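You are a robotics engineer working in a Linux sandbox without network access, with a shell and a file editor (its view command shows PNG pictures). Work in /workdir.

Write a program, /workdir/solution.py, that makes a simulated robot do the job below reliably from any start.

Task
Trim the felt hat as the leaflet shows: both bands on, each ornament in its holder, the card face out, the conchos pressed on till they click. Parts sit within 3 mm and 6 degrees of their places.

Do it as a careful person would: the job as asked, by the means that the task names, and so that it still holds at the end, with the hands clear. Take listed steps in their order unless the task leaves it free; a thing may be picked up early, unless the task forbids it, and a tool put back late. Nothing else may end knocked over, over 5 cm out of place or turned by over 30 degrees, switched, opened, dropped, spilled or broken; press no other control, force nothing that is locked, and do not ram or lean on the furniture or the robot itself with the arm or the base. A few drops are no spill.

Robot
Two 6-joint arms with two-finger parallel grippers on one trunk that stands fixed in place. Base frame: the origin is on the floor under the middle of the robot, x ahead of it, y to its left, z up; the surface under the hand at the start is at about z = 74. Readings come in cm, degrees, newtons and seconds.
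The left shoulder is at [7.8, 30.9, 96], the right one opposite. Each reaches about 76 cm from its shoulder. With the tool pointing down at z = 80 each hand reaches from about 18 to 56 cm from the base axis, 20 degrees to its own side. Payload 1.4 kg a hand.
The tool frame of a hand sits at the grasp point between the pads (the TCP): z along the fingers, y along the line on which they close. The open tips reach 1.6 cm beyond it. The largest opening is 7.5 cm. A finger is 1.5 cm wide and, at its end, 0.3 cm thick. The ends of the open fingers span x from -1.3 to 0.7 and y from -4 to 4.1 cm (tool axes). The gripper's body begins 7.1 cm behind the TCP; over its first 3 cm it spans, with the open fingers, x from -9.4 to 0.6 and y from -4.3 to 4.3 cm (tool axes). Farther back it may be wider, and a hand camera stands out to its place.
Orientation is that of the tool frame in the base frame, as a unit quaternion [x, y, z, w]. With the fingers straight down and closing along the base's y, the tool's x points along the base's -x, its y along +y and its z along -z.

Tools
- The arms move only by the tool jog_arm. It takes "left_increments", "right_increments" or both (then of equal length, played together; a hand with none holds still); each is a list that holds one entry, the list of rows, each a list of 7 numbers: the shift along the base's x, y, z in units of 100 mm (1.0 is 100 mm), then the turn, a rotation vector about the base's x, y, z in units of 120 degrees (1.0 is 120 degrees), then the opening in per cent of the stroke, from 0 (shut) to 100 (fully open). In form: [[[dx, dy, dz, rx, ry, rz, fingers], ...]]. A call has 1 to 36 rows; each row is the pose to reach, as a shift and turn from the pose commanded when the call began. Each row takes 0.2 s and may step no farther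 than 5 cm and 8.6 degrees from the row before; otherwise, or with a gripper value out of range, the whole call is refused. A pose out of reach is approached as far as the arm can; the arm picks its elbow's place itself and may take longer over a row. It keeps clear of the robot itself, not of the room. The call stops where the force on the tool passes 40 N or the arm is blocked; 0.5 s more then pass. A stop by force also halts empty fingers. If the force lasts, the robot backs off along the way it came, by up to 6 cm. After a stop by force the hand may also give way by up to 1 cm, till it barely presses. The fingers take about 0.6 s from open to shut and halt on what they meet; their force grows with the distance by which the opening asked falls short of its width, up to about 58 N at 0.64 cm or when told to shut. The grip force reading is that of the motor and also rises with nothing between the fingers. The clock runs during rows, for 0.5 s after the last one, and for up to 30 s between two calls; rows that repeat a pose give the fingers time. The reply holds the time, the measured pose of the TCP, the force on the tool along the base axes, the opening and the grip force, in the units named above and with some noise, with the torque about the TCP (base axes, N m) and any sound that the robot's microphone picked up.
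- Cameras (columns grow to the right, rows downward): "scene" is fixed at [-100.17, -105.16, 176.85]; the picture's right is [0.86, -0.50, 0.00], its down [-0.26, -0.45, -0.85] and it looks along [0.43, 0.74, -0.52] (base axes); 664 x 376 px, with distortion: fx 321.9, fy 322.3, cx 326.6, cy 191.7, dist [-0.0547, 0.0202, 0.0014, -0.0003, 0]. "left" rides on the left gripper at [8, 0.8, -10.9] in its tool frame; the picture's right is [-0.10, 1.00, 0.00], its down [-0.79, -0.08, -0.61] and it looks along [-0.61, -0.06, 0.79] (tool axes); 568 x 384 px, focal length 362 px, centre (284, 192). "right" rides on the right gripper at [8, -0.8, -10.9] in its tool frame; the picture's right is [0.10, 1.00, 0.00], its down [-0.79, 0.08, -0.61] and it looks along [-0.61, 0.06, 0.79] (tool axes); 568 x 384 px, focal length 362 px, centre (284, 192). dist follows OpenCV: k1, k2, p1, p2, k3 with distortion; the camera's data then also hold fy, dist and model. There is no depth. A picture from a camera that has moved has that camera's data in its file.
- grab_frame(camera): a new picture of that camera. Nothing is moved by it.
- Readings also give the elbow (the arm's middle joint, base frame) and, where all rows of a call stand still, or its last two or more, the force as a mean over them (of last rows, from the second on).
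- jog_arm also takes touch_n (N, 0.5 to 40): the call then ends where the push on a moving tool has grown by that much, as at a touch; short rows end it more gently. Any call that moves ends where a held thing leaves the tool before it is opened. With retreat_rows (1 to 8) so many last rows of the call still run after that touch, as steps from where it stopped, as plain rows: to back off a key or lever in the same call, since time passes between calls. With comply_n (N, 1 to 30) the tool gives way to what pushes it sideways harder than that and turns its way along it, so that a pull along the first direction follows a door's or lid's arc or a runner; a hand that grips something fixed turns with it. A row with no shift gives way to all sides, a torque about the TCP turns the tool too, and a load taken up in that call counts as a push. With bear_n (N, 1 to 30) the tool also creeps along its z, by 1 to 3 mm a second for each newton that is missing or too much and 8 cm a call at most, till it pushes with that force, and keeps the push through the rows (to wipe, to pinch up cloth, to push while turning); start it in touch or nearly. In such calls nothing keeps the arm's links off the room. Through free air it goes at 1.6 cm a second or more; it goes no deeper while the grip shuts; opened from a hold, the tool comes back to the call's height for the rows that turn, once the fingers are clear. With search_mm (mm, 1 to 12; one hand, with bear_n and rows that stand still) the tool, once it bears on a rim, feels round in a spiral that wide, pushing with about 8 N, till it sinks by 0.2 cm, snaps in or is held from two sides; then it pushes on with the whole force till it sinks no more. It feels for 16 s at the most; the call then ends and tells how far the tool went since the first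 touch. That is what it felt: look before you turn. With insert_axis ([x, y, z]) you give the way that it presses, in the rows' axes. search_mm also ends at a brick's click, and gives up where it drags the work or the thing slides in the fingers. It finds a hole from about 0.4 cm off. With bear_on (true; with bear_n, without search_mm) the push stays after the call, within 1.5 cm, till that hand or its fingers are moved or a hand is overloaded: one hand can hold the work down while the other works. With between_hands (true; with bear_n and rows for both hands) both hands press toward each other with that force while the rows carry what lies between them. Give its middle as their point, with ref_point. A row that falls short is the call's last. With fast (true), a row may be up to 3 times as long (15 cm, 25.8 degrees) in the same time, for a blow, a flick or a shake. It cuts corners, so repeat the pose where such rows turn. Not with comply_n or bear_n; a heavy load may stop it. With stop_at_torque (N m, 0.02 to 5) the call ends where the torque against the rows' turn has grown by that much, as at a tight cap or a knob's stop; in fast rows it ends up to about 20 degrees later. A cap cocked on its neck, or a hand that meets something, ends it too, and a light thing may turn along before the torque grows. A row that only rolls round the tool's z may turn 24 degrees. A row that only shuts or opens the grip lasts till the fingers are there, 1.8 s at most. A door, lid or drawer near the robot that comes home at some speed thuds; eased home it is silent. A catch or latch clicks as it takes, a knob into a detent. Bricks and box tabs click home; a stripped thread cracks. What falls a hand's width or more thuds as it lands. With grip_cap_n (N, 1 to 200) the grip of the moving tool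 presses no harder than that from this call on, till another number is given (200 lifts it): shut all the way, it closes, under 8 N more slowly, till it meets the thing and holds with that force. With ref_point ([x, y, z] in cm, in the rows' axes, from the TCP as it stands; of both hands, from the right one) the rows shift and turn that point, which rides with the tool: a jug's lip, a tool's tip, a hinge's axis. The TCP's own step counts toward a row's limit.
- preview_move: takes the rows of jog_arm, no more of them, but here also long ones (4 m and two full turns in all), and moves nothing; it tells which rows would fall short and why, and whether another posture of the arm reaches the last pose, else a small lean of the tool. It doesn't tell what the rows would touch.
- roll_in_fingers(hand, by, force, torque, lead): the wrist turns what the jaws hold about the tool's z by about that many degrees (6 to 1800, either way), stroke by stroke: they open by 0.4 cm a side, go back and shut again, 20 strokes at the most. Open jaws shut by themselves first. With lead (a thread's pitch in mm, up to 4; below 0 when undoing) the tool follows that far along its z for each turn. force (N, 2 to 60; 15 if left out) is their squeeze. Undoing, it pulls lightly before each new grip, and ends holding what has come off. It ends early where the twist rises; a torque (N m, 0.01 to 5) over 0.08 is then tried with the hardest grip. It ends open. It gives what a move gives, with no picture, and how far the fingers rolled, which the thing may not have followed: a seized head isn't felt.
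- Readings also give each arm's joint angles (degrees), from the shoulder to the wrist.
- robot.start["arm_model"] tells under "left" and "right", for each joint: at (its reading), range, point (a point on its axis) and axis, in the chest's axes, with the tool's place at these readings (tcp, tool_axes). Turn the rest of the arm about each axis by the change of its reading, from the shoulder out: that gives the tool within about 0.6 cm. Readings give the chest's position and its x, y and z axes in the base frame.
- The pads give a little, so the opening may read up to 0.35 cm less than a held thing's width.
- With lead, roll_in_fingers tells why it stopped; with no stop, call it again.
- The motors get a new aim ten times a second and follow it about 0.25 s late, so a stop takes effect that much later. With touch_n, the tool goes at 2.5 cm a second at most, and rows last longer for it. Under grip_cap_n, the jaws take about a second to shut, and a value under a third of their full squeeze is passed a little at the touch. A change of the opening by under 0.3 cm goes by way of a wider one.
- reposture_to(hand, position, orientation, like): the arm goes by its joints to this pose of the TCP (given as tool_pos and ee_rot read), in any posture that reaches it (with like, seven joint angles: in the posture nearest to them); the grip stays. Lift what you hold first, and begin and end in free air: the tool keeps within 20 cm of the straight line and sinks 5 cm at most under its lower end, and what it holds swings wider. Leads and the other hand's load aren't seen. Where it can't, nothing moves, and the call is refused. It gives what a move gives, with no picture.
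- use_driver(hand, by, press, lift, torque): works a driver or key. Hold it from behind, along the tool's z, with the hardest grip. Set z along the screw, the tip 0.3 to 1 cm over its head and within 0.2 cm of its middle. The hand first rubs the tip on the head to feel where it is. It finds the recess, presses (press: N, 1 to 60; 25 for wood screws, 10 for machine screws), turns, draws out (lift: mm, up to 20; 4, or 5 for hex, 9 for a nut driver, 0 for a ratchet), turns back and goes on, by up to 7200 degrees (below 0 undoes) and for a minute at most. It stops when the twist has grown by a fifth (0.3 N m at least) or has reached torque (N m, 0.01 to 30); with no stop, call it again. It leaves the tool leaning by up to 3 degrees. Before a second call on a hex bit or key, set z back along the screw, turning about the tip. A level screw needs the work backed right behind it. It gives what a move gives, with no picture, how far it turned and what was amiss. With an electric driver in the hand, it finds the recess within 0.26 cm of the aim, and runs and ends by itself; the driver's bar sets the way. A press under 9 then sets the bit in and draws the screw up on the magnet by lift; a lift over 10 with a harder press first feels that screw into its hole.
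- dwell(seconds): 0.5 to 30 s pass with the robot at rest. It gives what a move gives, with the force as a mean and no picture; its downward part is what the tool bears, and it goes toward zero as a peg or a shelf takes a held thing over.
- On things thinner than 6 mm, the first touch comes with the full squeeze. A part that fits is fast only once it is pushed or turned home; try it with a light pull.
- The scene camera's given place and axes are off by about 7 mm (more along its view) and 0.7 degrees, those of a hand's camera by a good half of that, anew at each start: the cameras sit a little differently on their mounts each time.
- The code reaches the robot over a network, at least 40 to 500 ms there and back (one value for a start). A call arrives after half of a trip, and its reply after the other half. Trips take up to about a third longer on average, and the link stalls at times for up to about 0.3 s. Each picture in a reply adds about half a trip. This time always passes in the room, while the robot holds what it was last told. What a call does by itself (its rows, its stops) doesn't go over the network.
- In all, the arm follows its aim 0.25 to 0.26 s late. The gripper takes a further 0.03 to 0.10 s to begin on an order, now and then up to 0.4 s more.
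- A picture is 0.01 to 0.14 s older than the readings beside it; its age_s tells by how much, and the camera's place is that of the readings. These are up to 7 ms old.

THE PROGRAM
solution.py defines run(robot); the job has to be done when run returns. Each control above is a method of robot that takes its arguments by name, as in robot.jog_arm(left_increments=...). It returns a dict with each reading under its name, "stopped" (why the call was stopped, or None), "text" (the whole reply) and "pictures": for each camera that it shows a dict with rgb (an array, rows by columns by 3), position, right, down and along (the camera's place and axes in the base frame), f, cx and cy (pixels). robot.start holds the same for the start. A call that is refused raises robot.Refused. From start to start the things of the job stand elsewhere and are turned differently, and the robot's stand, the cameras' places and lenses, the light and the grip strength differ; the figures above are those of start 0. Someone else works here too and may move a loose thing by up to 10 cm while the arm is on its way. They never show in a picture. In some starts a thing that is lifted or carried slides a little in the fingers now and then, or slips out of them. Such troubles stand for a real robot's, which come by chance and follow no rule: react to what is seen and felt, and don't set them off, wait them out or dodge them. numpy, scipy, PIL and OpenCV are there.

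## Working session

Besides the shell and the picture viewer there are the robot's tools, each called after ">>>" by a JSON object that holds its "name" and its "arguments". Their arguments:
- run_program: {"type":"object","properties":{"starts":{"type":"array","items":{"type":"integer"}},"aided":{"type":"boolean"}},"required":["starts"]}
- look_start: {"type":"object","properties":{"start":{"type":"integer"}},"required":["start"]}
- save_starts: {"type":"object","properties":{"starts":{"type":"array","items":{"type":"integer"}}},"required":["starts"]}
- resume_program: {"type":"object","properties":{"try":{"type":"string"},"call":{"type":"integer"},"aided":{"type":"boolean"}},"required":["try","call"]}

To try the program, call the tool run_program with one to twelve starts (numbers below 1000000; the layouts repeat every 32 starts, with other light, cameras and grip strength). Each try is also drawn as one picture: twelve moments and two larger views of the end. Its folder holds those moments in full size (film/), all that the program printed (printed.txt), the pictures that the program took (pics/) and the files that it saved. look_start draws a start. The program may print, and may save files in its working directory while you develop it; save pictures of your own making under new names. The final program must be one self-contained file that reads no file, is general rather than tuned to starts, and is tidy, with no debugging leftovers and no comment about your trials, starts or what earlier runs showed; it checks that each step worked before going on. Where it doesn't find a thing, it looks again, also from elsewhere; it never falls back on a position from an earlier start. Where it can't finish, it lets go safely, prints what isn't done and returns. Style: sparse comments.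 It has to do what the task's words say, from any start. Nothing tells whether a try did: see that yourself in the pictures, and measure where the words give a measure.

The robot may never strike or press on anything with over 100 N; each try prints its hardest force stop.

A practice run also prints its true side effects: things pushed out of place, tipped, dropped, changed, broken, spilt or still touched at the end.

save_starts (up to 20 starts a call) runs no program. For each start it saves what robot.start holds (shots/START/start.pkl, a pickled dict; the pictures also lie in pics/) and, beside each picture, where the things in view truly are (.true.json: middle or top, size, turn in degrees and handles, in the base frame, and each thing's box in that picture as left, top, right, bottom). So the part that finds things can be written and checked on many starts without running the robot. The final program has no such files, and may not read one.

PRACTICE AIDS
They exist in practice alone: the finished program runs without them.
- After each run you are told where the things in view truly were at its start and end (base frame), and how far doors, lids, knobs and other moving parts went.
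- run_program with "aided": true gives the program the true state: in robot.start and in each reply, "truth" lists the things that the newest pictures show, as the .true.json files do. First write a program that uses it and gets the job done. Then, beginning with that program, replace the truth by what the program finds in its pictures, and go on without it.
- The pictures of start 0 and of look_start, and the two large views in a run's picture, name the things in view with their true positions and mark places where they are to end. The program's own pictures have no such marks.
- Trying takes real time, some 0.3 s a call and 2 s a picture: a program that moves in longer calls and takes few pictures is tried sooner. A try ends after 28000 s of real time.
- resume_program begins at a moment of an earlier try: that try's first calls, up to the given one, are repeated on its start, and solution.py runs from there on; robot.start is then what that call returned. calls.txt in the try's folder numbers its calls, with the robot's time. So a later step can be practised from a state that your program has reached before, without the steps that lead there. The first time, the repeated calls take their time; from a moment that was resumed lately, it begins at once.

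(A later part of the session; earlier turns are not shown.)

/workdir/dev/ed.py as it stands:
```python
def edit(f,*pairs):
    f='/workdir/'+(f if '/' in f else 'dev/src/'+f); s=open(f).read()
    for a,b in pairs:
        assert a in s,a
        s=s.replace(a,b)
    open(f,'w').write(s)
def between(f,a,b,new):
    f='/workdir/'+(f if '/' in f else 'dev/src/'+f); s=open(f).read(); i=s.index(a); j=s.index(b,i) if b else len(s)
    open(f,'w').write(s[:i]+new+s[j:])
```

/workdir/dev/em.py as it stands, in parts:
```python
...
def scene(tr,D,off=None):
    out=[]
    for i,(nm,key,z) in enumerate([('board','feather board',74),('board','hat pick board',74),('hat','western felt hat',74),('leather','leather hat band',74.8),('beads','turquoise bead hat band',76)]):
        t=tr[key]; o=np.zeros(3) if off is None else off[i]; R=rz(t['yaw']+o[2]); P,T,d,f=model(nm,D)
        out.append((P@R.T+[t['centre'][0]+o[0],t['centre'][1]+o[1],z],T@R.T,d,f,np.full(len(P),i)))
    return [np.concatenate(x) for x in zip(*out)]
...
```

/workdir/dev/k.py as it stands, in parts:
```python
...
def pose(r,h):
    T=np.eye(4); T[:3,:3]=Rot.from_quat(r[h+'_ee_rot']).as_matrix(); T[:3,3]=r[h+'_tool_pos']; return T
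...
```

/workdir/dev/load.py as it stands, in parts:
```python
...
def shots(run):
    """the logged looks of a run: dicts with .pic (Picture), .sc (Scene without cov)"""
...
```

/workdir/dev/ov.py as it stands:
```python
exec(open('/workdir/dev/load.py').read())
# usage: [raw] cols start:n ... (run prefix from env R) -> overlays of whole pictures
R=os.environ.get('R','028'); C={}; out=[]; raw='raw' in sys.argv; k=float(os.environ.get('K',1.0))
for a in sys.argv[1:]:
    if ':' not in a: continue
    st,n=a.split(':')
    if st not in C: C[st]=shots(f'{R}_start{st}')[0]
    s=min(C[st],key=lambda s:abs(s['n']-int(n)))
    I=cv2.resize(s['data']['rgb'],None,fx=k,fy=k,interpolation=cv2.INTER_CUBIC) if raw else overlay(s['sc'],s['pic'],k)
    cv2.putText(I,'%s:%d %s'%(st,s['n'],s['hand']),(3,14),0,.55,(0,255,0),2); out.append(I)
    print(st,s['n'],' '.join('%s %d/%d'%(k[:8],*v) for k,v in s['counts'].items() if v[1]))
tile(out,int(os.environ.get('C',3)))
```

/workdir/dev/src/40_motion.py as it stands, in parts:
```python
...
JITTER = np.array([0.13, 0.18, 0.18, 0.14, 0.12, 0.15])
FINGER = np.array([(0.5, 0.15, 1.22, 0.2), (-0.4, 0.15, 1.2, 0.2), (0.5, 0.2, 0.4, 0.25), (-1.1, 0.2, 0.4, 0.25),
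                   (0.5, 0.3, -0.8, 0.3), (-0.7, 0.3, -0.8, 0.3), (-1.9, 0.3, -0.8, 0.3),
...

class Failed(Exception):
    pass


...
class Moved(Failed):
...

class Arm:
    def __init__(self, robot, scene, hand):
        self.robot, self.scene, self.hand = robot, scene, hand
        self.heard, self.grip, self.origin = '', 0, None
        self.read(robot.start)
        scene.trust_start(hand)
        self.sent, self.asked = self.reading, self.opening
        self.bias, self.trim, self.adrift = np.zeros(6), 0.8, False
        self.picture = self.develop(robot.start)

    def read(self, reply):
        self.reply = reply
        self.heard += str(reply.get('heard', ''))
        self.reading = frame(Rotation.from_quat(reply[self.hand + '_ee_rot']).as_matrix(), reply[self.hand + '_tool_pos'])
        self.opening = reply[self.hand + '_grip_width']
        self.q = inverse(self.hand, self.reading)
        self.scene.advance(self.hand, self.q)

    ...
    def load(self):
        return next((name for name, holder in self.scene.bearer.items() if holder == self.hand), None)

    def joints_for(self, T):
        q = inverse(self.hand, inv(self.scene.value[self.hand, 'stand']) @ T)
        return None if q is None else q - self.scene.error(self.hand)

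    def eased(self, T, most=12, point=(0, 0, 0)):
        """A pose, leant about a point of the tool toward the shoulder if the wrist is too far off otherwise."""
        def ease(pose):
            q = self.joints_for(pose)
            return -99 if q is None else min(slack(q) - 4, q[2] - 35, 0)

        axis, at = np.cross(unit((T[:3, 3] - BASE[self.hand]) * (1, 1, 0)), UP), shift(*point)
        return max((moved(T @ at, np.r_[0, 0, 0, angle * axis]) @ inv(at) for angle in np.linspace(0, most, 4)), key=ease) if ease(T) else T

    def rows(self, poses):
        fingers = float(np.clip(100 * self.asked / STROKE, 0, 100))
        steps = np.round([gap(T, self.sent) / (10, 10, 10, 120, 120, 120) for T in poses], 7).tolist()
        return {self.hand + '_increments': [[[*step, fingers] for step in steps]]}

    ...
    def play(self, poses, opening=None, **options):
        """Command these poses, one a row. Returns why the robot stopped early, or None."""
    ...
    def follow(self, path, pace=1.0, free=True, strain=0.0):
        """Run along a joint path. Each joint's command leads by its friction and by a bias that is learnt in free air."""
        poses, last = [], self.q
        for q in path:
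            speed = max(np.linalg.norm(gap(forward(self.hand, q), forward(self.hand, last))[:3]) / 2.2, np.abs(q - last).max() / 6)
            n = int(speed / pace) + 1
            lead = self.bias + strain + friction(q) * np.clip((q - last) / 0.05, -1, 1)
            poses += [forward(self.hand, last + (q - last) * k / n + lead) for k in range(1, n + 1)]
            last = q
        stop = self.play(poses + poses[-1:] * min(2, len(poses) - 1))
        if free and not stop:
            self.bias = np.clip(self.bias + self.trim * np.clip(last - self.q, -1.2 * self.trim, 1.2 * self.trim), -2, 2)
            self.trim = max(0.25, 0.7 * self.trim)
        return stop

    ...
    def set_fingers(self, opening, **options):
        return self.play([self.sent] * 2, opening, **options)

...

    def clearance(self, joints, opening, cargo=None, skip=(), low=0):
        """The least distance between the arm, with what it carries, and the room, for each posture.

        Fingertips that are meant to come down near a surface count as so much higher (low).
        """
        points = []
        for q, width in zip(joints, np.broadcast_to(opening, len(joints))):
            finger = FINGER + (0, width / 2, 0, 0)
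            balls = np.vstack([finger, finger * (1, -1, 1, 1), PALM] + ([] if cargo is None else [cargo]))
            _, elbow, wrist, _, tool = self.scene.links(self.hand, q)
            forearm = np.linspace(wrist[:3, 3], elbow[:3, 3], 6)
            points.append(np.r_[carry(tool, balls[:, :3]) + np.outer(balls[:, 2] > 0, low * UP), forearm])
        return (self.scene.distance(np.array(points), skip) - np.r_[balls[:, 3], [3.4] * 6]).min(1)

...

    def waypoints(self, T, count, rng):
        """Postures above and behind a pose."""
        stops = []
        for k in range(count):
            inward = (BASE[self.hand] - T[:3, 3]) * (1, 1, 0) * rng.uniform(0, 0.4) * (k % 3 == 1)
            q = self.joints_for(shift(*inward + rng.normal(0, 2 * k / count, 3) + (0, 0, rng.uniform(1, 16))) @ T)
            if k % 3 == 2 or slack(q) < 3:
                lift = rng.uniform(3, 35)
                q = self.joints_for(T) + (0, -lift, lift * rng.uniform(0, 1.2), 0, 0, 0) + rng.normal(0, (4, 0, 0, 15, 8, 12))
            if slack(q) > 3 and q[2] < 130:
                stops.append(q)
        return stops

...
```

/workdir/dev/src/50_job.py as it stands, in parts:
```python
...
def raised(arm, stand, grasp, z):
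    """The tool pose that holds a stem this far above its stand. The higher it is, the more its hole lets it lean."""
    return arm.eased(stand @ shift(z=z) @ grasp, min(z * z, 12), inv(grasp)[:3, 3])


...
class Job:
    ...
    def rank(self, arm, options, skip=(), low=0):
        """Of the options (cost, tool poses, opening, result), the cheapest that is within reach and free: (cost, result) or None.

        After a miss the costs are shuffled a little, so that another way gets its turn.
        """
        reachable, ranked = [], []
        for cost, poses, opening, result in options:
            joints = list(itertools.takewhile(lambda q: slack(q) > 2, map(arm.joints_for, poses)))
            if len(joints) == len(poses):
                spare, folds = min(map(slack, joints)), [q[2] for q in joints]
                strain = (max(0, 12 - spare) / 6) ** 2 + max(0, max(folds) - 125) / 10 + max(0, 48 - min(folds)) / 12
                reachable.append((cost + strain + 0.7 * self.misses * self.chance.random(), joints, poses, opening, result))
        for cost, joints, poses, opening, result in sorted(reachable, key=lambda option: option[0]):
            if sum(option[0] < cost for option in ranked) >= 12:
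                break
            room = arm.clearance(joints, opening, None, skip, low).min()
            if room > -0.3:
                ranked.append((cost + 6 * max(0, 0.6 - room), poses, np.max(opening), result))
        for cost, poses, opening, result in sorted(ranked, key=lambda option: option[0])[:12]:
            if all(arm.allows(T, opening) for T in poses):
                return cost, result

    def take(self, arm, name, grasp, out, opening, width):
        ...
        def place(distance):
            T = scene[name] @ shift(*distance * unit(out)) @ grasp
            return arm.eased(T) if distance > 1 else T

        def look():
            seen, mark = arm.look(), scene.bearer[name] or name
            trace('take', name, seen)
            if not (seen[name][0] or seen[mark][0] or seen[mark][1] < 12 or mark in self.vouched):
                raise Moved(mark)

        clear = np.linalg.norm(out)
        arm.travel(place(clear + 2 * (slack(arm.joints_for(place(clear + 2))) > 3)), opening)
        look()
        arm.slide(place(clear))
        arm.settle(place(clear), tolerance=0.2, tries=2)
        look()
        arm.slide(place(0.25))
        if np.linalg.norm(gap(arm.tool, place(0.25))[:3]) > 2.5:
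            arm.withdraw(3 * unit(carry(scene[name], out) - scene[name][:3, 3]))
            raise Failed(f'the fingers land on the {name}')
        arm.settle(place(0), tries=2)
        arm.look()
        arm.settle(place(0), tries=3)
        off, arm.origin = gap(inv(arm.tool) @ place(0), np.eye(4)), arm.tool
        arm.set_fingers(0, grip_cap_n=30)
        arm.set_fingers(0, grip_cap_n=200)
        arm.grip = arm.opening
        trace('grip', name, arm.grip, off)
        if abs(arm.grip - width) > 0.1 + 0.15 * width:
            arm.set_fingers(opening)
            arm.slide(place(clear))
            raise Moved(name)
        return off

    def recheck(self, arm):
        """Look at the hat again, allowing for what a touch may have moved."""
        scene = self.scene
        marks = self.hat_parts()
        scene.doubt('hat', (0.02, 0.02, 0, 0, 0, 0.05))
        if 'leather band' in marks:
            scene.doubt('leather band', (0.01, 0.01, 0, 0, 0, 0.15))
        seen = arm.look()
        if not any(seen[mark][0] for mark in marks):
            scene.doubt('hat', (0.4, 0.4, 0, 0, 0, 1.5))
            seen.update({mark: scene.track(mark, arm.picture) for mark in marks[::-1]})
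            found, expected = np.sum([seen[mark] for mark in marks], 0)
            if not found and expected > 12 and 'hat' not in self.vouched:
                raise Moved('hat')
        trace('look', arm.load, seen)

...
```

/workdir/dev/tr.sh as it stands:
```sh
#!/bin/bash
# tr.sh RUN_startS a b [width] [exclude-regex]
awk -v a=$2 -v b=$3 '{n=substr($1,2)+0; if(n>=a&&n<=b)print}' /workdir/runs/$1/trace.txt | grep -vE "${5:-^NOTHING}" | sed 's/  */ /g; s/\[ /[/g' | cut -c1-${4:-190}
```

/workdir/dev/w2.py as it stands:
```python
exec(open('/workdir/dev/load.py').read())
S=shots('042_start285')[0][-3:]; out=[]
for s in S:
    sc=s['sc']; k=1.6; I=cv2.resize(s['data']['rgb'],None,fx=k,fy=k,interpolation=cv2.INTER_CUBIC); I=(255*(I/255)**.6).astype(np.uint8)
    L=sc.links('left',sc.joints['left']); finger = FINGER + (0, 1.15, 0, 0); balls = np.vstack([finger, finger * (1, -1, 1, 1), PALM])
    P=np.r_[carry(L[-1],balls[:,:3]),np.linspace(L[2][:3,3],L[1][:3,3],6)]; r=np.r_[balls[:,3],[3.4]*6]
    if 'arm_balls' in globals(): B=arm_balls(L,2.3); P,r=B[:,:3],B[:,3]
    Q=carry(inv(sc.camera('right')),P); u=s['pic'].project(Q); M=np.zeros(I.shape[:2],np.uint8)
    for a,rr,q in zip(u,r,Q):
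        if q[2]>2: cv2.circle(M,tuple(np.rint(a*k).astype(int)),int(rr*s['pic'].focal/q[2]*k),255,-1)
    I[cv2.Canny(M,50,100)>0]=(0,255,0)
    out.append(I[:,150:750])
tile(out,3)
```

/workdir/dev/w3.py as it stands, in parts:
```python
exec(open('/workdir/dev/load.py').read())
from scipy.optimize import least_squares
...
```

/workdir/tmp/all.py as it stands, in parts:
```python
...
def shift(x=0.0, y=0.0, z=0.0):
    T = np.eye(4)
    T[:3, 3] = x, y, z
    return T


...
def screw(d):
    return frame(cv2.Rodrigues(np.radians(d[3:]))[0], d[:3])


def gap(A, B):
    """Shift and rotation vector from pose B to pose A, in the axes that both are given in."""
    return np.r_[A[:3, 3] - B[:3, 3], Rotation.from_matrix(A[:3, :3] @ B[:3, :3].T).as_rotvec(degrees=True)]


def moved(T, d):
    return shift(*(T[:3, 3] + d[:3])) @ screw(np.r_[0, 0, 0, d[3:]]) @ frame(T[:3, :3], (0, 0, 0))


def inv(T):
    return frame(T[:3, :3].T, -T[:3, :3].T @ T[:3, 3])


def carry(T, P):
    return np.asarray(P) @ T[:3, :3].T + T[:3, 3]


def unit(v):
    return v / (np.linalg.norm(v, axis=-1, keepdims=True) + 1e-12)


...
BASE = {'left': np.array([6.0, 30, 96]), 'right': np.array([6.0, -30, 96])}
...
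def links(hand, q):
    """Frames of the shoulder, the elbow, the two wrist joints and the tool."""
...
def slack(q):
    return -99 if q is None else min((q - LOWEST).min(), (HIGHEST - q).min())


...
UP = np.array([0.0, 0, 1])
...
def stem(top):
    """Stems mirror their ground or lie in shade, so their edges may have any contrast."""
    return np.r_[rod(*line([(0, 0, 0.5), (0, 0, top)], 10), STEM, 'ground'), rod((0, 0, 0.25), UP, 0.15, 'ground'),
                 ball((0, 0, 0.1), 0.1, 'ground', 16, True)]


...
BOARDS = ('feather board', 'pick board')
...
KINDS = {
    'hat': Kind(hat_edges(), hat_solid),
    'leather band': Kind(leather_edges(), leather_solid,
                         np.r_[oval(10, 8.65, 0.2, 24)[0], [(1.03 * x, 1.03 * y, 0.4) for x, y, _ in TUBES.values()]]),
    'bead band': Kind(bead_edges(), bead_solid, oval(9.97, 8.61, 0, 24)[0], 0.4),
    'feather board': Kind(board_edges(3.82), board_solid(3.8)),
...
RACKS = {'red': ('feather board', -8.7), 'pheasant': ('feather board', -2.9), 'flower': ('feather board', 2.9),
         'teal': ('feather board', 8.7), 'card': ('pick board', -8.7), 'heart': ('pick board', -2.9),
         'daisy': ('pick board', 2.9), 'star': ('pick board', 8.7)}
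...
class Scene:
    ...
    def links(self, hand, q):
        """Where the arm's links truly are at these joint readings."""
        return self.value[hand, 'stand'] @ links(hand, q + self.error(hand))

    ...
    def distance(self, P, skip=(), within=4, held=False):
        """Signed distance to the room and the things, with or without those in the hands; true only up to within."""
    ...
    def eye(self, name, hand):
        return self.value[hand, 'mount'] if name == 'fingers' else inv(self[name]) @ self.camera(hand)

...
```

```bash
cd /workdir; export OMP_NUM_THREADS=1; cat dev/ed.py; python3 - <<'E'
import sys; sys.path.insert(0,'/workdir/dev')
from ed import *
M='/workdir/dev/src/40_motion.py'
s=open(M).read()
a=s.index('FINGER = np.array('); b=s.index('class Failed')
s=s[:a]+'''# Balls (x, y, z, radius) that fill a finger, the gripper's body with its camera, and the wrist with its motor.
FINGER = np.array([(x, y, z, radius) for front, back, count, y, z, radius in (
    (0.5, -0.4, 2, 0.15, 1.21, 0.2), (0.5, -1.1, 2, 0.2, 0.4, 0.25), (0.5, -1.9, 4, 0.3, -0.8, 0.3), (0.3, -3.4, 5, 0.5, -2.5, 0.5),
    (0, -5.6, 6, 1, -4.4, 0.8), (-0.3, -8.5, 6, 1.5, -6, 1.1)) for x in np.linspace(front, back, count)])
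PALM = np.array([(x, y, -8.6, 1.5) for x in np.linspace(-8, -0.9, 5) for y in (-2.9, -1, 1, 2.9)]
                + [(-4.4, 0, z, 3.2) for z in (-12, -14.3, -16.6)] + [(0.5, 0, -12.5, 1.5), (3.5, 0, -12.5, 2), (8.6, 0, -11.8, 2.7)])
MOTOR = np.array([(0, 0, 3.7, 3.2), (-5.5, 0, 7.2, 3.5), *((-7.9, y, z, 1.9) for y in (-1.2, 1.2) for z in (6, 8.6))])


'''+s[b:]
open(M,'w').write(s)
edit(M,('''class Arm:
''','''def arm_balls(frames, opening, cargo=(), low=0):
    """Balls that fill an arm. Fingertips that are meant to come down near a surface count as so much higher (low)."""
    _, elbow, wrist, _, tool = frames
    finger = FINGER + (0, opening / 2, 0, 0)
    balls = np.vstack([finger, finger * (1, -1, 1, 1), PALM, *cargo])
    points = np.r_[carry(tool, balls[:, :3]) + np.outer(balls[:, 2] > 0, low * UP), carry(wrist, MOTOR[:, :3]),
                   np.linspace(wrist[:3, 3], elbow[:3, 3], 6)]
    return np.c_[points, np.r_[balls[:, 3], MOTOR[:, 3], [3.4] * 6]]


class Arm:
'''),
('''    def eased(self, T, most=12, point=(0, 0, 0)):
        """A pose, leant about a point of the tool toward the shoulder if the wrist is too far off otherwise."""
        def ease(pose):
            q = self.joints_for(pose)
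            return -99 if q is None else min(slack(q) - 4, q[2] - 35, 0)

        axis, at = np.cross(unit((T[:3, 3] - BASE[self.hand]) * (1, 1, 0)), UP), shift(*point)
        return max((moved(T @ at, np.r_[0, 0, 0, angle * axis]) @ inv(at) for angle in np.linspace(0, most, 4)), key=ease) if ease(T) else T
''','''    def ease(self, T):
        """Below 0 near a joint's end or the arm's full stretch, where it follows its command badly."""
        q = self.joints_for(T)
        return -99 if q is None else min(slack(q) - 4, q[2] - 42, 0)

    def eased(self, T, most=12, point=(0, 0, 0)):
        """A pose, leant about a point of the tool toward the shoulder if the wrist is too far off otherwise."""
        if not self.ease(T):
            return T
        axis, at = np.cross(unit((T[:3, 3] - BASE[self.hand]) * (1, 1, 0)), UP), shift(*point)
        return max((moved(T @ at, np.r_[0, 0, 0, angle * axis]) @ inv(at) for angle in np.linspace(0, most, 5)), key=self.ease)
'''),
('''        stop = self.play(poses + poses[-1:] * min(2, len(poses) - 1))''','''        stop = self.play(poses + poses[-1:] * (min(2, len(poses) - 1) + 3 * (last[2] < 48)))'''))
s=open(M).read()
a=s.index('    def clearance('); b=s.index('    def waypoints')
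s=s[:a]+'''    def clearance(self, joints, opening, cargo=(), skip=(), low=0):
        """The least distance between the arm, with what it carries, and the room, for each posture."""
        balls = np.array([arm_balls(self.scene.links(self.hand, q), width, cargo, low)
                          for q, width in zip(joints, np.broadcast_to(opening, len(joints)))])
        return (self.scene.distance(balls[..., :3], skip) - balls[..., 3]).min(1)

    def cargo(self):
        held = [(self.scene.value[name], KINDS[name].balls) for name in filter(None, [self.load])]
        return [np.c_[carry(pose, balls[:, :3]), balls[:, 3]] for pose, balls in held]

'''+s[b:]
open(M,'w').write(s)
J='/workdir/dev/src/50_job.py'
edit(J,("arm.clearance(joints, opening, None, skip, low)","arm.clearance(joints, opening, (), skip, low)"),
('''    return arm.eased(stand @ shift(z=z) @ grasp, min(z * z, 12), inv(grasp)[:3, 3])
''','''    return arm.eased(stand @ shift(z=z) @ grasp, min(2 + z * z, 12), inv(grasp)[:3, 3])


def tipped(arm, pose, grasp):
    """The tool pose that grasps a stem. If the arm is nearly stretched, the closing fingers tip the stem toward it in its hole."""
    closing = unit(grasp[:3, 1] * (1, 1, 0))
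    lean = np.degrees(pose[2, :3] @ closing)
    angles = [0, *sorted(lean + np.array([-2.5, 0, 2.5]), key=abs)]
    return max((pose @ shift(z=1) @ screw(np.r_[0, 0, -1, angle * np.cross(UP, closing)]) @ grasp for angle in angles), key=arm.ease)
'''),
('''strain = (max(0, 12 - spare) / 6) ** 2 + max(0, max(folds) - 125) / 10 + max(0, 48 - min(folds)) / 12''',
 '''strain = (max(0, 12 - spare) / 6) ** 2 + max(0, max(folds) - 125) / 10 + np.interp(min(folds), (24, 36, 48), (3.5, 1, 0))'''),
('''            T = scene[name] @ shift(*distance * unit(out)) @ grasp
            return arm.eased(T) if distance > 1 else T
''','''            T = tipped(arm, scene[name], grasp) if name in RACKS and width < 1 else scene[name] @ grasp
            T = T @ inv(grasp) @ shift(*distance * unit(out)) @ grasp
            return arm.eased(T) if distance > 1 else T
'''),
('''            if not (seen[name][0] or seen[mark][0] or seen[mark][1] < 12 or mark in self.vouched):
                raise Moved(mark)
''','''            if not (seen[name][0] or seen[mark][0] or seen[mark][1] < 12 or mark in self.vouched):
                raise Moved(mark)
            for other in {'hat', *BOARDS} - self.vouched:
                near = KINDS[other].solid(carry(inv(scene[other]), place(0)[:3, 3])) < 5
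                if near and not seen[other][0] and seen[other][1] > 40:
                    raise Moved(other)
'''),
('''        off, arm.origin = gap(inv(arm.tool) @ place(0), np.eye(4)), arm.tool
        arm.set_fingers(0, grip_cap_n=30)
''','''        arm.set_fingers(0, grip_cap_n=30)
        off, arm.origin = gap(inv(arm.tool) @ place(0), np.eye(4)), arm.tool
'''),
("if not found and expected > 12 and 'hat' not in self.vouched:","if not found and expected > 20 and 'hat' not in self.vouched:"))
E
grep -n "Moved('hat')" dev/src/*.py; grep -h "FAILED.*hat is not where" runs/0[34]*/trace.txt | cut -c1-80; dev/tr.sh 040_start276 643 647
```

```text
def edit(f,*pairs):
    f='/workdir/'+(f if '/' in f else 'dev/src/'+f); s=open(f).read()
    for a,b in pairs:
        assert a in s,a
        s=s.replace(a,b)
    open(f,'w').write(s)
def between(f,a,b,new):
    f='/workdir/'+(f if '/' in f else 'dev/src/'+f); s=open(f).read(); i=s.index(a); j=s.index(b,i) if b else len(s)
    open(f,'w').write(s[:i]+new+s[j:])
dev/src/50_job.py:139:                raise Moved('hat')
dev/src/50_job.py:227:                raise Moved('hat')
dev/src/50_job.py:415:            raise Moved('hat')
[50 189s] FAILED leather band the hat is not where it was | ((32.40 -14.10 88.20
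[61 245s] FAILED leather band the hat is not where it was | ((22.70 52.00 100.70
[72 294s] FAILED leather band the hat is not where it was | ((22.90 52.10 100.50
[82 345s] FAILED leather band the hat is not where it was | ((22.70 52.10 100.70
[92 398s] FAILED leather band the hat is not where it was | ((22.70 51.90 100.50
[28 155s] FAILED hat the hat is not where it was | ((44.40 -1.00 79.60) -90.00 0
[2569 1093s] FAILED concho 3 the hat is not where it was
[889 1423s] FAILED pheasant the hat is not where it was | [-21.9    9.89  11.8 ]
[648 1280s] FAILED daisy the hat is not where it was | [10.54 -2.34  4.4 ] 18.00
[346 512s] FAILED concho 1 the hat is not where it was
[647 1022s] FAILED daisy the hat is not where it was | [10.59 -2.18  4.5 ] 18.00
[718 909s] FAILED concho 3 the hat is not where it was
[875 838s] FAILED concho 1 the hat is not where it was
[647 1022s] FAILED daisy the hat is not where it was | [10.59 -2.18 4.5 ] 18.00 1 75.10Traceback (most recent call last):
  File "<stdin>", line 17, in <module>
  File "/workdir/dev/ed.py", line 2, in edit
    f='/workdir/'+(f if '/' in f else 'dev/src/'+f); s=open(f).read()
                                                       ~~~~^^^
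FileNotFoundError: [Errno 2] No such file or directory: '/workdir//workdir/dev/src/40_motion.py'
```

```bash
cd /workdir; export OMP_NUM_THREADS=1; python3 - <<'E'
import sys; sys.path.insert(0,'/workdir/dev')
from ed import *
M='40_motion.py'
edit(M,('''class Arm:
''','''def arm_balls(frames, opening, cargo=(), low=0):
    """Balls that fill an arm. Fingertips that are meant to come down near a surface count as so much higher (low)."""
    _, elbow, wrist, _, tool = frames
    finger = FINGER + (0, opening / 2, 0, 0)
    balls = np.vstack([finger, finger * (1, -1, 1, 1), PALM, *cargo])
    points = np.r_[carry(tool, balls[:, :3]) + np.outer(balls[:, 2] > 0, low * UP), carry(wrist, MOTOR[:, :3]),
                   np.linspace(wrist[:3, 3], elbow[:3, 3], 6)]
    return np.c_[points, np.r_[balls[:, 3], MOTOR[:, 3], [3.4] * 6]]


class Arm:
'''))
between(M,'    def eased(','    def rows(','''    def ease(self, T):
        """Below 0 near a joint's end or the arm's full stretch, where it follows its command badly."""
        q = self.joints_for(T)
        return -99 if q is None else min(slack(q) - 4, q[2] - 42, 0)

    def eased(self, T, most=12, point=(0, 0, 0)):
        """A pose, leant about a point of the tool toward the shoulder if the wrist is too far off otherwise."""
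        if not self.ease(T):
            return T
        axis, at = np.cross(unit((T[:3, 3] - BASE[self.hand]) * (1, 1, 0)), UP), shift(*point)
        return max((moved(T @ at, np.r_[0, 0, 0, angle * axis]) @ inv(at) for angle in np.linspace(0, most, 5)), key=self.ease)

''')
edit(M,('''        stop = self.play(poses + poses[-1:] * min(2, len(poses) - 1))''','''        stop = self.play(poses + poses[-1:] * (min(2, len(poses) - 1) + 3 * (last[2] < 48)))'''))
between(M,'    def clearance(','    def waypoints','''    def clearance(self, joints, opening, cargo=(), skip=(), low=0):
        """The least distance between the arm, with what it carries, and the room, for each posture."""
        balls = np.array([arm_balls(self.scene.links(self.hand, q), width, cargo, low)
                          for q, width in zip(joints, np.broadcast_to(opening, len(joints)))])
        return (self.scene.distance(balls[..., :3], skip) - balls[..., 3]).min(1)

    def cargo(self):
        if not self.load:
            return ()
        balls = KINDS[self.load].balls
        return np.c_[carry(self.scene.value[self.load], balls[:, :3]), balls[:, 3]]

''')
J='50_job.py'
edit(J,("arm.clearance(joints, opening, None, skip, low)","arm.clearance(joints, opening, (), skip, low)"),
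('''    return arm.eased(stand @ shift(z=z) @ grasp, min(z * z, 12), inv(grasp)[:3, 3])
''','''    return arm.eased(stand @ shift(z=z) @ grasp, min(2 + z * z, 12), inv(grasp)[:3, 3])


def tipped(arm, pose, grasp):
    """The tool pose that grasps a stem. If the arm is nearly stretched, the closing fingers tip the stem toward it in its hole."""
    closing = unit(grasp[:3, 1] * (1, 1, 0))
    angles = [0, *sorted(np.degrees(pose[2, :3] @ closing) + np.array([-2.5, 0, 2.5]), key=abs)]
    return max((pose @ shift(z=1) @ screw(np.r_[0, 0, -1, angle * np.cross(UP, closing)]) @ grasp for angle in angles), key=arm.ease)
'''.replace("screw(np.r_[0, 0, -1, angle * np.cross(UP, closing)]) @ grasp for angle in angles), key=arm.ease)","screw(np.r_[0, 0, 0, angle * np.cross(UP, closing)]) @ shift(z=-1) @ grasp\n                for angle in angles), key=arm.ease)")),
('''strain = (max(0, 12 - spare) / 6) ** 2 + max(0, max(folds) - 125) / 10 + max(0, 48 - min(folds)) / 12''',
 '''strain = (max(0, 12 - spare) / 6) ** 2 + max(0, max(folds) - 125) / 10 + np.interp(min(folds), (24, 36, 48), (3.5, 1, 0))'''),
('''            T = scene[name] @ shift(*distance * unit(out)) @ grasp
            return arm.eased(T) if distance > 1 else T
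''','''            T = tipped(arm, scene[name], grasp) if name in RACKS and width < 1 else scene[name] @ grasp
            T = T @ inv(grasp) @ shift(*distance * unit(out)) @ grasp
            return arm.eased(T) if distance > 1 else T
'''),
('''            if not (seen[name][0] or seen[mark][0] or seen[mark][1] < 12 or mark in self.vouched):
                raise Moved(mark)
''','''            if not (seen[name][0] or seen[mark][0] or seen[mark][1] < 12 or mark in self.vouched):
                raise Moved(mark)
            for other in ('hat', *BOARDS):
                near = KINDS[other].solid(carry(inv(scene[other]), place(0)[:3, 3])) < 5
                if near and not seen[other][0] and seen[other][1] > 40 and other not in self.vouched:
                    raise Moved(other)
'''),
('''        off, arm.origin = gap(inv(arm.tool) @ place(0), np.eye(4)), arm.tool
        arm.set_fingers(0, grip_cap_n=30)
''','''        arm.set_fingers(0, grip_cap_n=30)
        off, arm.origin = gap(inv(arm.tool) @ place(0), np.eye(4)), arm.tool
'''),
("if not found and expected > 12 and 'hat' not in self.vouched:","if not found and expected > 20 and 'hat' not in self.vouched:"))
E
python3 dev/w2.py; grep -hE "\] take .*(hat|feather|pick bo) 0/([4-9][0-9]|[0-9]{3})" runs/03[5-9]*/trace.txt runs/040*/trace.txt | cut -c1-130; python3 - <<'E'
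exec(open('/workdir/dev/load.py').read())
S=shots('040_start276')[0]; s=min(S,key=lambda s:abs(s['n']-647)); print(s['n'],s['counts'])
E
```

```text
[1140 2106s] take teal teal 22/35 pick bo 0/59 hat 48/57 | [-22.01  22.72   7.5 ] -10.00 2 74.80
[1144 2112s] take teal teal 29/38 pick bo 0/61 hat 50/58 | [-22.01  22.72   7.5 ] -10.00 2 74.80
[900 1756s] take pheasant feather 22/22 pheasan 15/21 leather 20/22 pick bo 0/62 hat 29/41 | [-31.38  16.4    8.1 ] -7.00 3 74.80
[810 1284s] take teal teal 21/36 pick bo 0/61 hat 43/46 | [-20.44  13.79   7.5 ] -5.00 2 74.80
[789 816s] take concho 3 feather 7/12 leather 36/78 pick bo 0/58 hat 35/52 concho  29/42
[792 820s] take concho 3 feather 8/10 leather 42/91 pick bo 0/49 hat 34/48 concho  24/42
[1657 1876s] take red feather 55/57 red 20/28 pick bo 0/62 hat 43/57 | [-37.    11.52   6.9 ] -8.00 2 74.80
[702 885s] take concho 3 leather 0/23 pick bo 13/14 hat 0/46 concho  29/34
[704 888s] take concho 3 leather 0/20 pick bo 0/10 hat 0/40 concho  27/35
[408 497s] take concho 1 feather 0/16 leather 0/51 hat 0/65 concho  21/40
[410 500s] take concho 1 feather 0/16 leather 0/41 hat 0/55 concho  25/40
[600 632s] take concho 1 feather 0/15 leather 0/29 hat 0/44 concho  26/40
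[833 782s] take concho 1 pick bo 24/27 hat 0/59 concho  25/33
[837 787s] take concho 1 pick bo 23/24 hat 0/62 concho  19/24
647 {'feather board': (0, 0), 'red': (0, 0), 'pheasant': (0, 0), 'flower': (0, 0), 'teal': (0, 0), 'leather band': (0, 0), 'pick board': (39, 56), 'card': (0, 0), 'heart': (0, 19), 'daisy': (0, 0), 'star': (0, 0), 'bead band': (0, 0), 'hat': (0, 0), 'leaflet': (0, 13), 'concho 1': (0, 0), 'concho 2': (0, 0), 'concho 3': (0, 0)}
```

View /workdir/tmp/a.png

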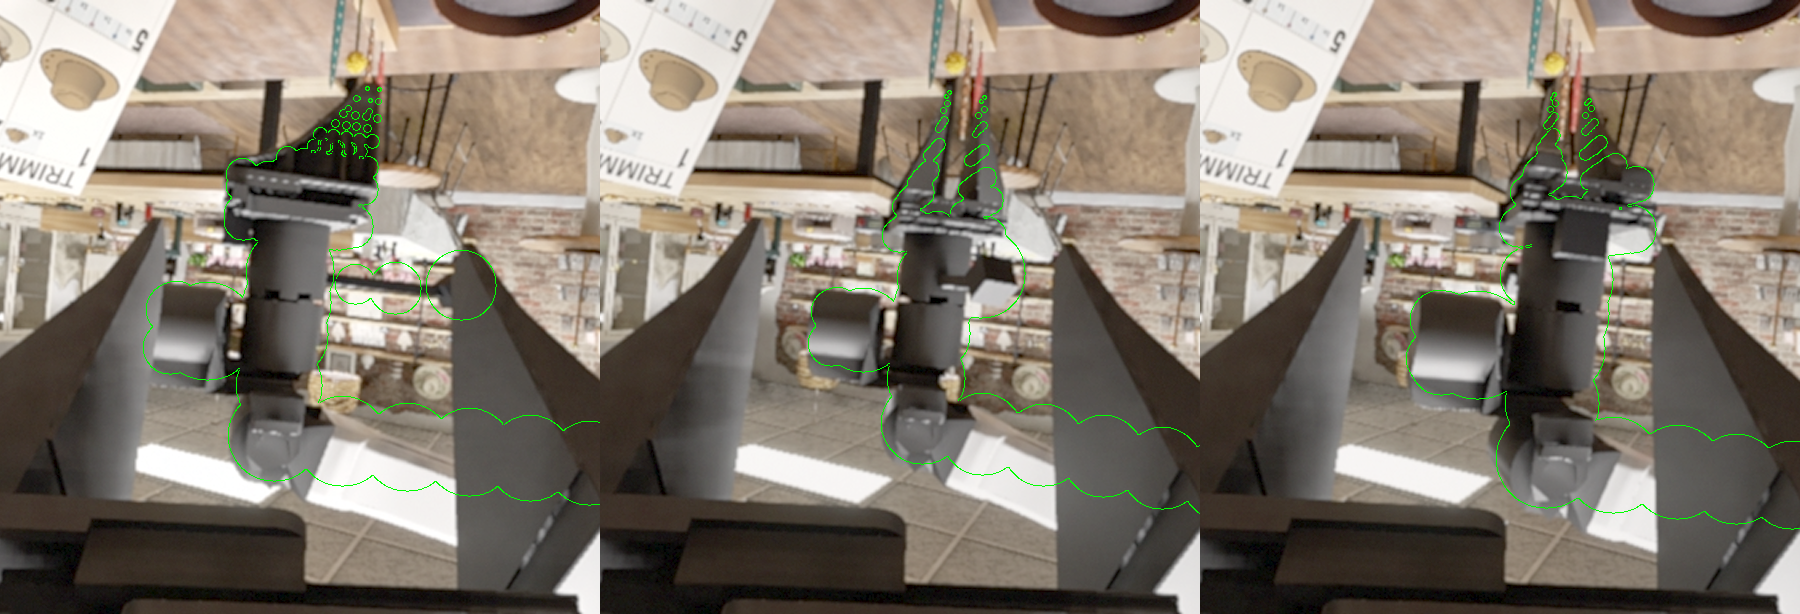

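```bash
cd /workdir; grep pheasant runs/040_start257/trace.txt | sed 's/  */ /g' | cut -c1-190 | head -20; dev/tr.sh 040_start257 330 470 170 "refit" | head -70
```

```text
[1767 2047s] sight pheasant feather 36/36 pheasan 0/66 hat 37/42 [-24.82 2.06 0.11 -0.22 0. 4.8 ] | [-33.67 6.82 8.1 ] 247.00 3 74.80
[1769 2050s] sight pheasant feather 28/30 pheasan 44/70 [-24.68 2.11 0.12 -1.04 -3.26 4.74] | [-33.67 6.82 8.1 ] 247.00 3 74.80
[1769 2050s] plan pheasant 2.35 -0.00 5.00 9.00 0 0 4.00 | [-33.67 6.82 8.1 ] 247.00 3 74.80
[1772 2058s] take pheasant feather 32/32 pheasan 17/24 | [-33.67 6.82 8.1 ] 247.00 3 74.80
[1774 2060s] take pheasant feather 30/30 pheasan 16/25 | [-33.67 6.82 8.1 ] 247.00 3 74.80
[1780 2069s] grip pheasant 2.37 [-0.02 0.06 0.12 -0.38 0.09 0.03] | [-33.55 7.12 8.1 ] 246.00 2 74.80
[1782 2074s] FAILED pheasant the pheasant is not where it was | [-33.56 7.02 8.1 ] 246.00 2 74.80
[1785 2080s] sight pheasant feather 36/36 pheasan 0/68 hat 36/42 [-24.81 2.08 0.11 -0.22 -0. 4.76] | [-33.56 7.02 8.1 ] 246.00 2 74.80
[1787 2083s] sight pheasant feather 28/30 pheasan 43/70 [-24.71 2.15 0.11 -0.04 -1.21 3.16] | [-33.56 7.02 8.1 ] 246.00 2 74.80
[1787 2083s] plan pheasant 1.79 -0.00 0.00 14.10 0 0 4.00 | [-33.56 7.02 8.1 ] 246.00 2 74.80
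[1790 2091s] take pheasant feather 34/34 pheasan 17/30 | [-33.56 7.02 8.1 ] 246.00 2 74.80
[1792 2093s] take pheasant feather 32/32 pheasan 16/29 | [-33.56 7.02 8.1 ] 246.00 2 74.80
[1797 2101s] grip pheasant 1.85 [0.05 0.02 0.08 0.28 0.3 0.16] | [-33.54 7.22 8.1 ] 244.00 3 74.80
[1799 2104s] FAILED pheasant the pheasant is not where it was | [-33.55 7.12 8.1 ] 244.00 3 74.80
[1802 2110s] sight pheasant feather 39/40 pheasan 0/66 hat 37/41 [-24.82 2.09 0.11 -0.23 -0. 4.74] | [-33.55 7.12 8.1 ] 244.00 3 74.80
[1804 2113s] sight pheasant feather 28/29 pheasan 45/70 [-24.71 2.05 0.11 -3.7 -2.49 4.13] | [-33.55 7.12 8.1 ] 244.00 3 74.80
[1804 2113s] plan pheasant 3.78 -0.00 0.00 12.10 0 0 4.00 | [-33.55 7.12 8.1 ] 244.00 3 74.80
[1807 2121s] take pheasant feather 28/28 pheasan 0/33 | [-33.55 7.12 8.1 ] 244.00 3 74.80
[1809 2124s] take pheasant feather 30/30 pheasan 14/30 | [-33.55 7.12 8.1 ] 244.00 3 74.80
[1818 2136s] grip pheasant 2.17 [-0.03 0.1 0.14 -0.27 -0.34 -0.34] | [-33.43 7.41 8.1 ] 240.00 3 74.80
[330 487s] take concho 1 feather 0/9 hat 0/8 concho 30/38
[332 489s] take concho 1 concho 26/38
[341 500s] grip concho 1 2.28 [-0.03 0.11 0.08 -0.28 0.37 0. ]
[346 512s] FAILED concho 1 the hat is not where it was
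[351 528s] found hat [47.01 -11.78 74. ] -85.63 | ((46.90 -12.20 79.60) -86.00 0 (74.00 85.20))
[353 536s] check feather 0/22 leather 137/169 hat 100/113
[385 536s] relay concho 1 1.02 right [26. 4. 74.]
[400 566s] take concho 1 feather 0/11 concho 31/38
[403 568s] take concho 1 feather 0/8 concho 31/39
[411 578s] grip concho 1 2.25 [0.01 0. 0.14 -0.3 0.26 -0.51]
[416 590s] look concho 1 leather 18/40 pick bo 19/19 hat 49/63
[418 592s] look concho 1 leather 25/51 pick bo 15/16 hat 41/58
[422 596s] look concho 1 leather 22/37 pick bo 15/15 hat 46/57
[427 602s] press 0.15 [-0.14 0.02 0.36] (-3.90 0.60 4.00) ([12.52 -4.38 1.4 ] 0)
[428 603s] press -0.35 [-0.03 0.02 0.34] (-6.50 -0.30 8.20) ([12.52 -4.38 1.4 ] 0)
[429 604s] press -0.85 [-0.09 0.02 0.32] (-6.90 -0.40 9.30) ([12.52 -4.38 1.4 ] 1)
[430 605s] press -1.35 [-0.14 0.06 0.3 ] (-6.70 -1.10 12.00) ([12.52 -4.38 1.4 ] 2)
[431 606s] press -1.85 [-0.15 0.1 0.27] (-8.00 -2.00 16.20) ([12.53 -4.28 1.4 ] 3)
[432 607s] press -2.35 [-0.18 0.17 0.25] (-7.80 -2.90 17.70) ([12.43 -4.28 1.4 ] 4)
[433 609s] press -2.85 [-0.39 0.31 0.01] (-3.30 -5.00 17.60) ([12.35 -4.07 1.3 ] 15)
[438 613s] look concho 1 leather 19/40 pick bo 15/15 hat 51/57
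[443 619s] press 0.15 [-0.07 -0.01 0.37] (-5.00 -0.30 4.30) ([12.92 -4.51 1.5 ] 20)
[444 620s] press -0.35 [-0.08 0.09 0.17] (-4.80 0.60 5.00) ([12.82 -4.41 1.3 ] 19)
[445 621s] press -0.85 [-0.1 0.13 0.14] (-5.90 -0.50 8.20) ([12.83 -4.31 1.3 ] 19)
[446 622s] press -1.35 [-0.16 0.19 0.08] (-6.70 0.30 11.50) ([12.73 -4.3 1.3 ] 18)
[447 623s] press -1.85 [-0.15 0.18 0.04] (-1.50 -3.60 13.70) ([12.73 -4.3 1.3 ] 17)
[448 624s] press -2.35 [-0.19 0.19 0.01] (-7.00 -3.10 15.70) ([12.73 -4.3 1.2 ] 15)
[449 626s] press -2.85 [-0.19 0.15 -0.1 ] (-1.30 -6.80 19.50) ([12.73 -4.3 1.2 ] 11)
[454 630s] look concho 1 leather 18/39 pick bo 15/15 hat 44/56
[459 636s] press 0.15 [0.09 0.19 0.47] (-4.40 -0.60 4.40) ([13.03 -4.32 1.5 ] 15)
[464 640s] look concho 1 leather 19/40 pick bo 13/15 hat 44/57
[469 646s] press 0.15 [-0.04 -0.05 0.55] (3.50 -1.60 2.40) ([13.02 -4.52 1.5 ] 14)
[470 647s] press -0.35 [-0.13 -0.02 0.49] (-5.40 -0.10 7.30) ([13.02 -4.42 1.5 ] 14)
```

```bash
cd /workdir; dev/tr.sh 040_start257 411 424 170; dev/tr.sh 040_start257 540 900 150 "refit|press -[0-9]|look|take" | head -50; R=040 C=3 K=0.9 python3 dev/ov.py 257:416 257:422 257:438
```

```text
[411 578s] grip concho 1 2.25 [0.01 0. 0.14 -0.3 0.26 -0.51]
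[413 580s] refit concho 1 (28.75 23) [0.02 0.03 -0.01 0.11 0.01 0.02]
[416 590s] look concho 1 leather 18/40 pick bo 19/19 hat 49/63
[416 590s] refit concho 1 (27.50 23) [0.01 0.01 -0.02 -0.24 -0.26 -0.04]
[418 592s] look concho 1 leather 25/51 pick bo 15/16 hat 41/58
[418 592s] refit concho 1 (27.50 24) [0.02 -0. -0.02 0.07 0. 0.01]
[422 596s] look concho 1 leather 22/37 pick bo 15/15 hat 46/57
[422 596s] refit concho 1 (28.75 22) [0.02 -0. -0.02 0.07 0.08 0.01]
[565 714s] relay concho 1 1.70 right [26. -2. 74.]
[592 758s] grip concho 1 2.27 [-0.28 0.04 0.05 0.03 -0.61 0.03]
[606 780s] press 0.15 [-0.07 -0.04 0.36] (-3.10 -0.80 3.10) ([12.72 -4.5 1.4 ] 2)
[621 797s] press 0.15 [-0.01 -0.2 0.28] (3.10 -1.20 0.80) ([12.7 -4.7 1.5] 12)
[635 812s] press 0.15 [0.03 0.1 0.16] (-2.00 0.20 1.70) ([12.82 -4.41 1.4 ] 10)
[650 827s] press 0.15 [0.04 0.04 0.14] (-0.10 -0.50 1.60) ([12.82 -4.41 1.4 ] 9)
[666 844s] press 0.15 [0.13 -0.32 0.28] (2.60 -0.90 1.90) ([12.9 -4.81 1.5 ] 10)
[681 859s] press 0.15 [-0.08 -0.05 -0.03] (-2.70 -0.30 2.20) ([12.82 -4.41 1.2 ] 9)
[697 876s] press 0.15 [-0.02 0.06 0.29] (1.50 0.90 0.40) ([12.72 -4.4 1.5 ] 9)
[713 893s] press 0.15 [-0.06 -0.35 0.19] (-2.70 -0.70 3.10) ([12.8 -4.8 1.5] 11)
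[720 901s] FAILED concho 1 a concho does not click on
[761 903s] relay concho 1 1.18 right [26. 4. 74.]
[792 953s] grip concho 1 2.27 [-0.06 0.11 -0. -0.16 0.1 0.02]
[804 973s] press 0.15 [-0.02 -0.01 0.21] (-2.40 0.70 2.30) ([12.82 -4.51 1.2 ] 1)
[809 979s] check concho 1 leather 0/36 pick bo 13/14 hat 54/63 concho 31/39 ([12.92 -4.41 1.1 ] 0)
[809 979s] DONE concho 1
[815 996s] inspect concho 2 ((22 0) (42 0)) [71.29 23.8 74. ] ([70.9 23.3 74.5] 0)
257 416 leather  18/40 pick boa 19/19 bead ban 14/23 hat 49/63
257 422 leather  22/37 pick boa 15/15 bead ban 0/13 hat 46/57
257 438 leather  19/40 pick boa 15/15 bead ban 0/15 hat 51/57
```

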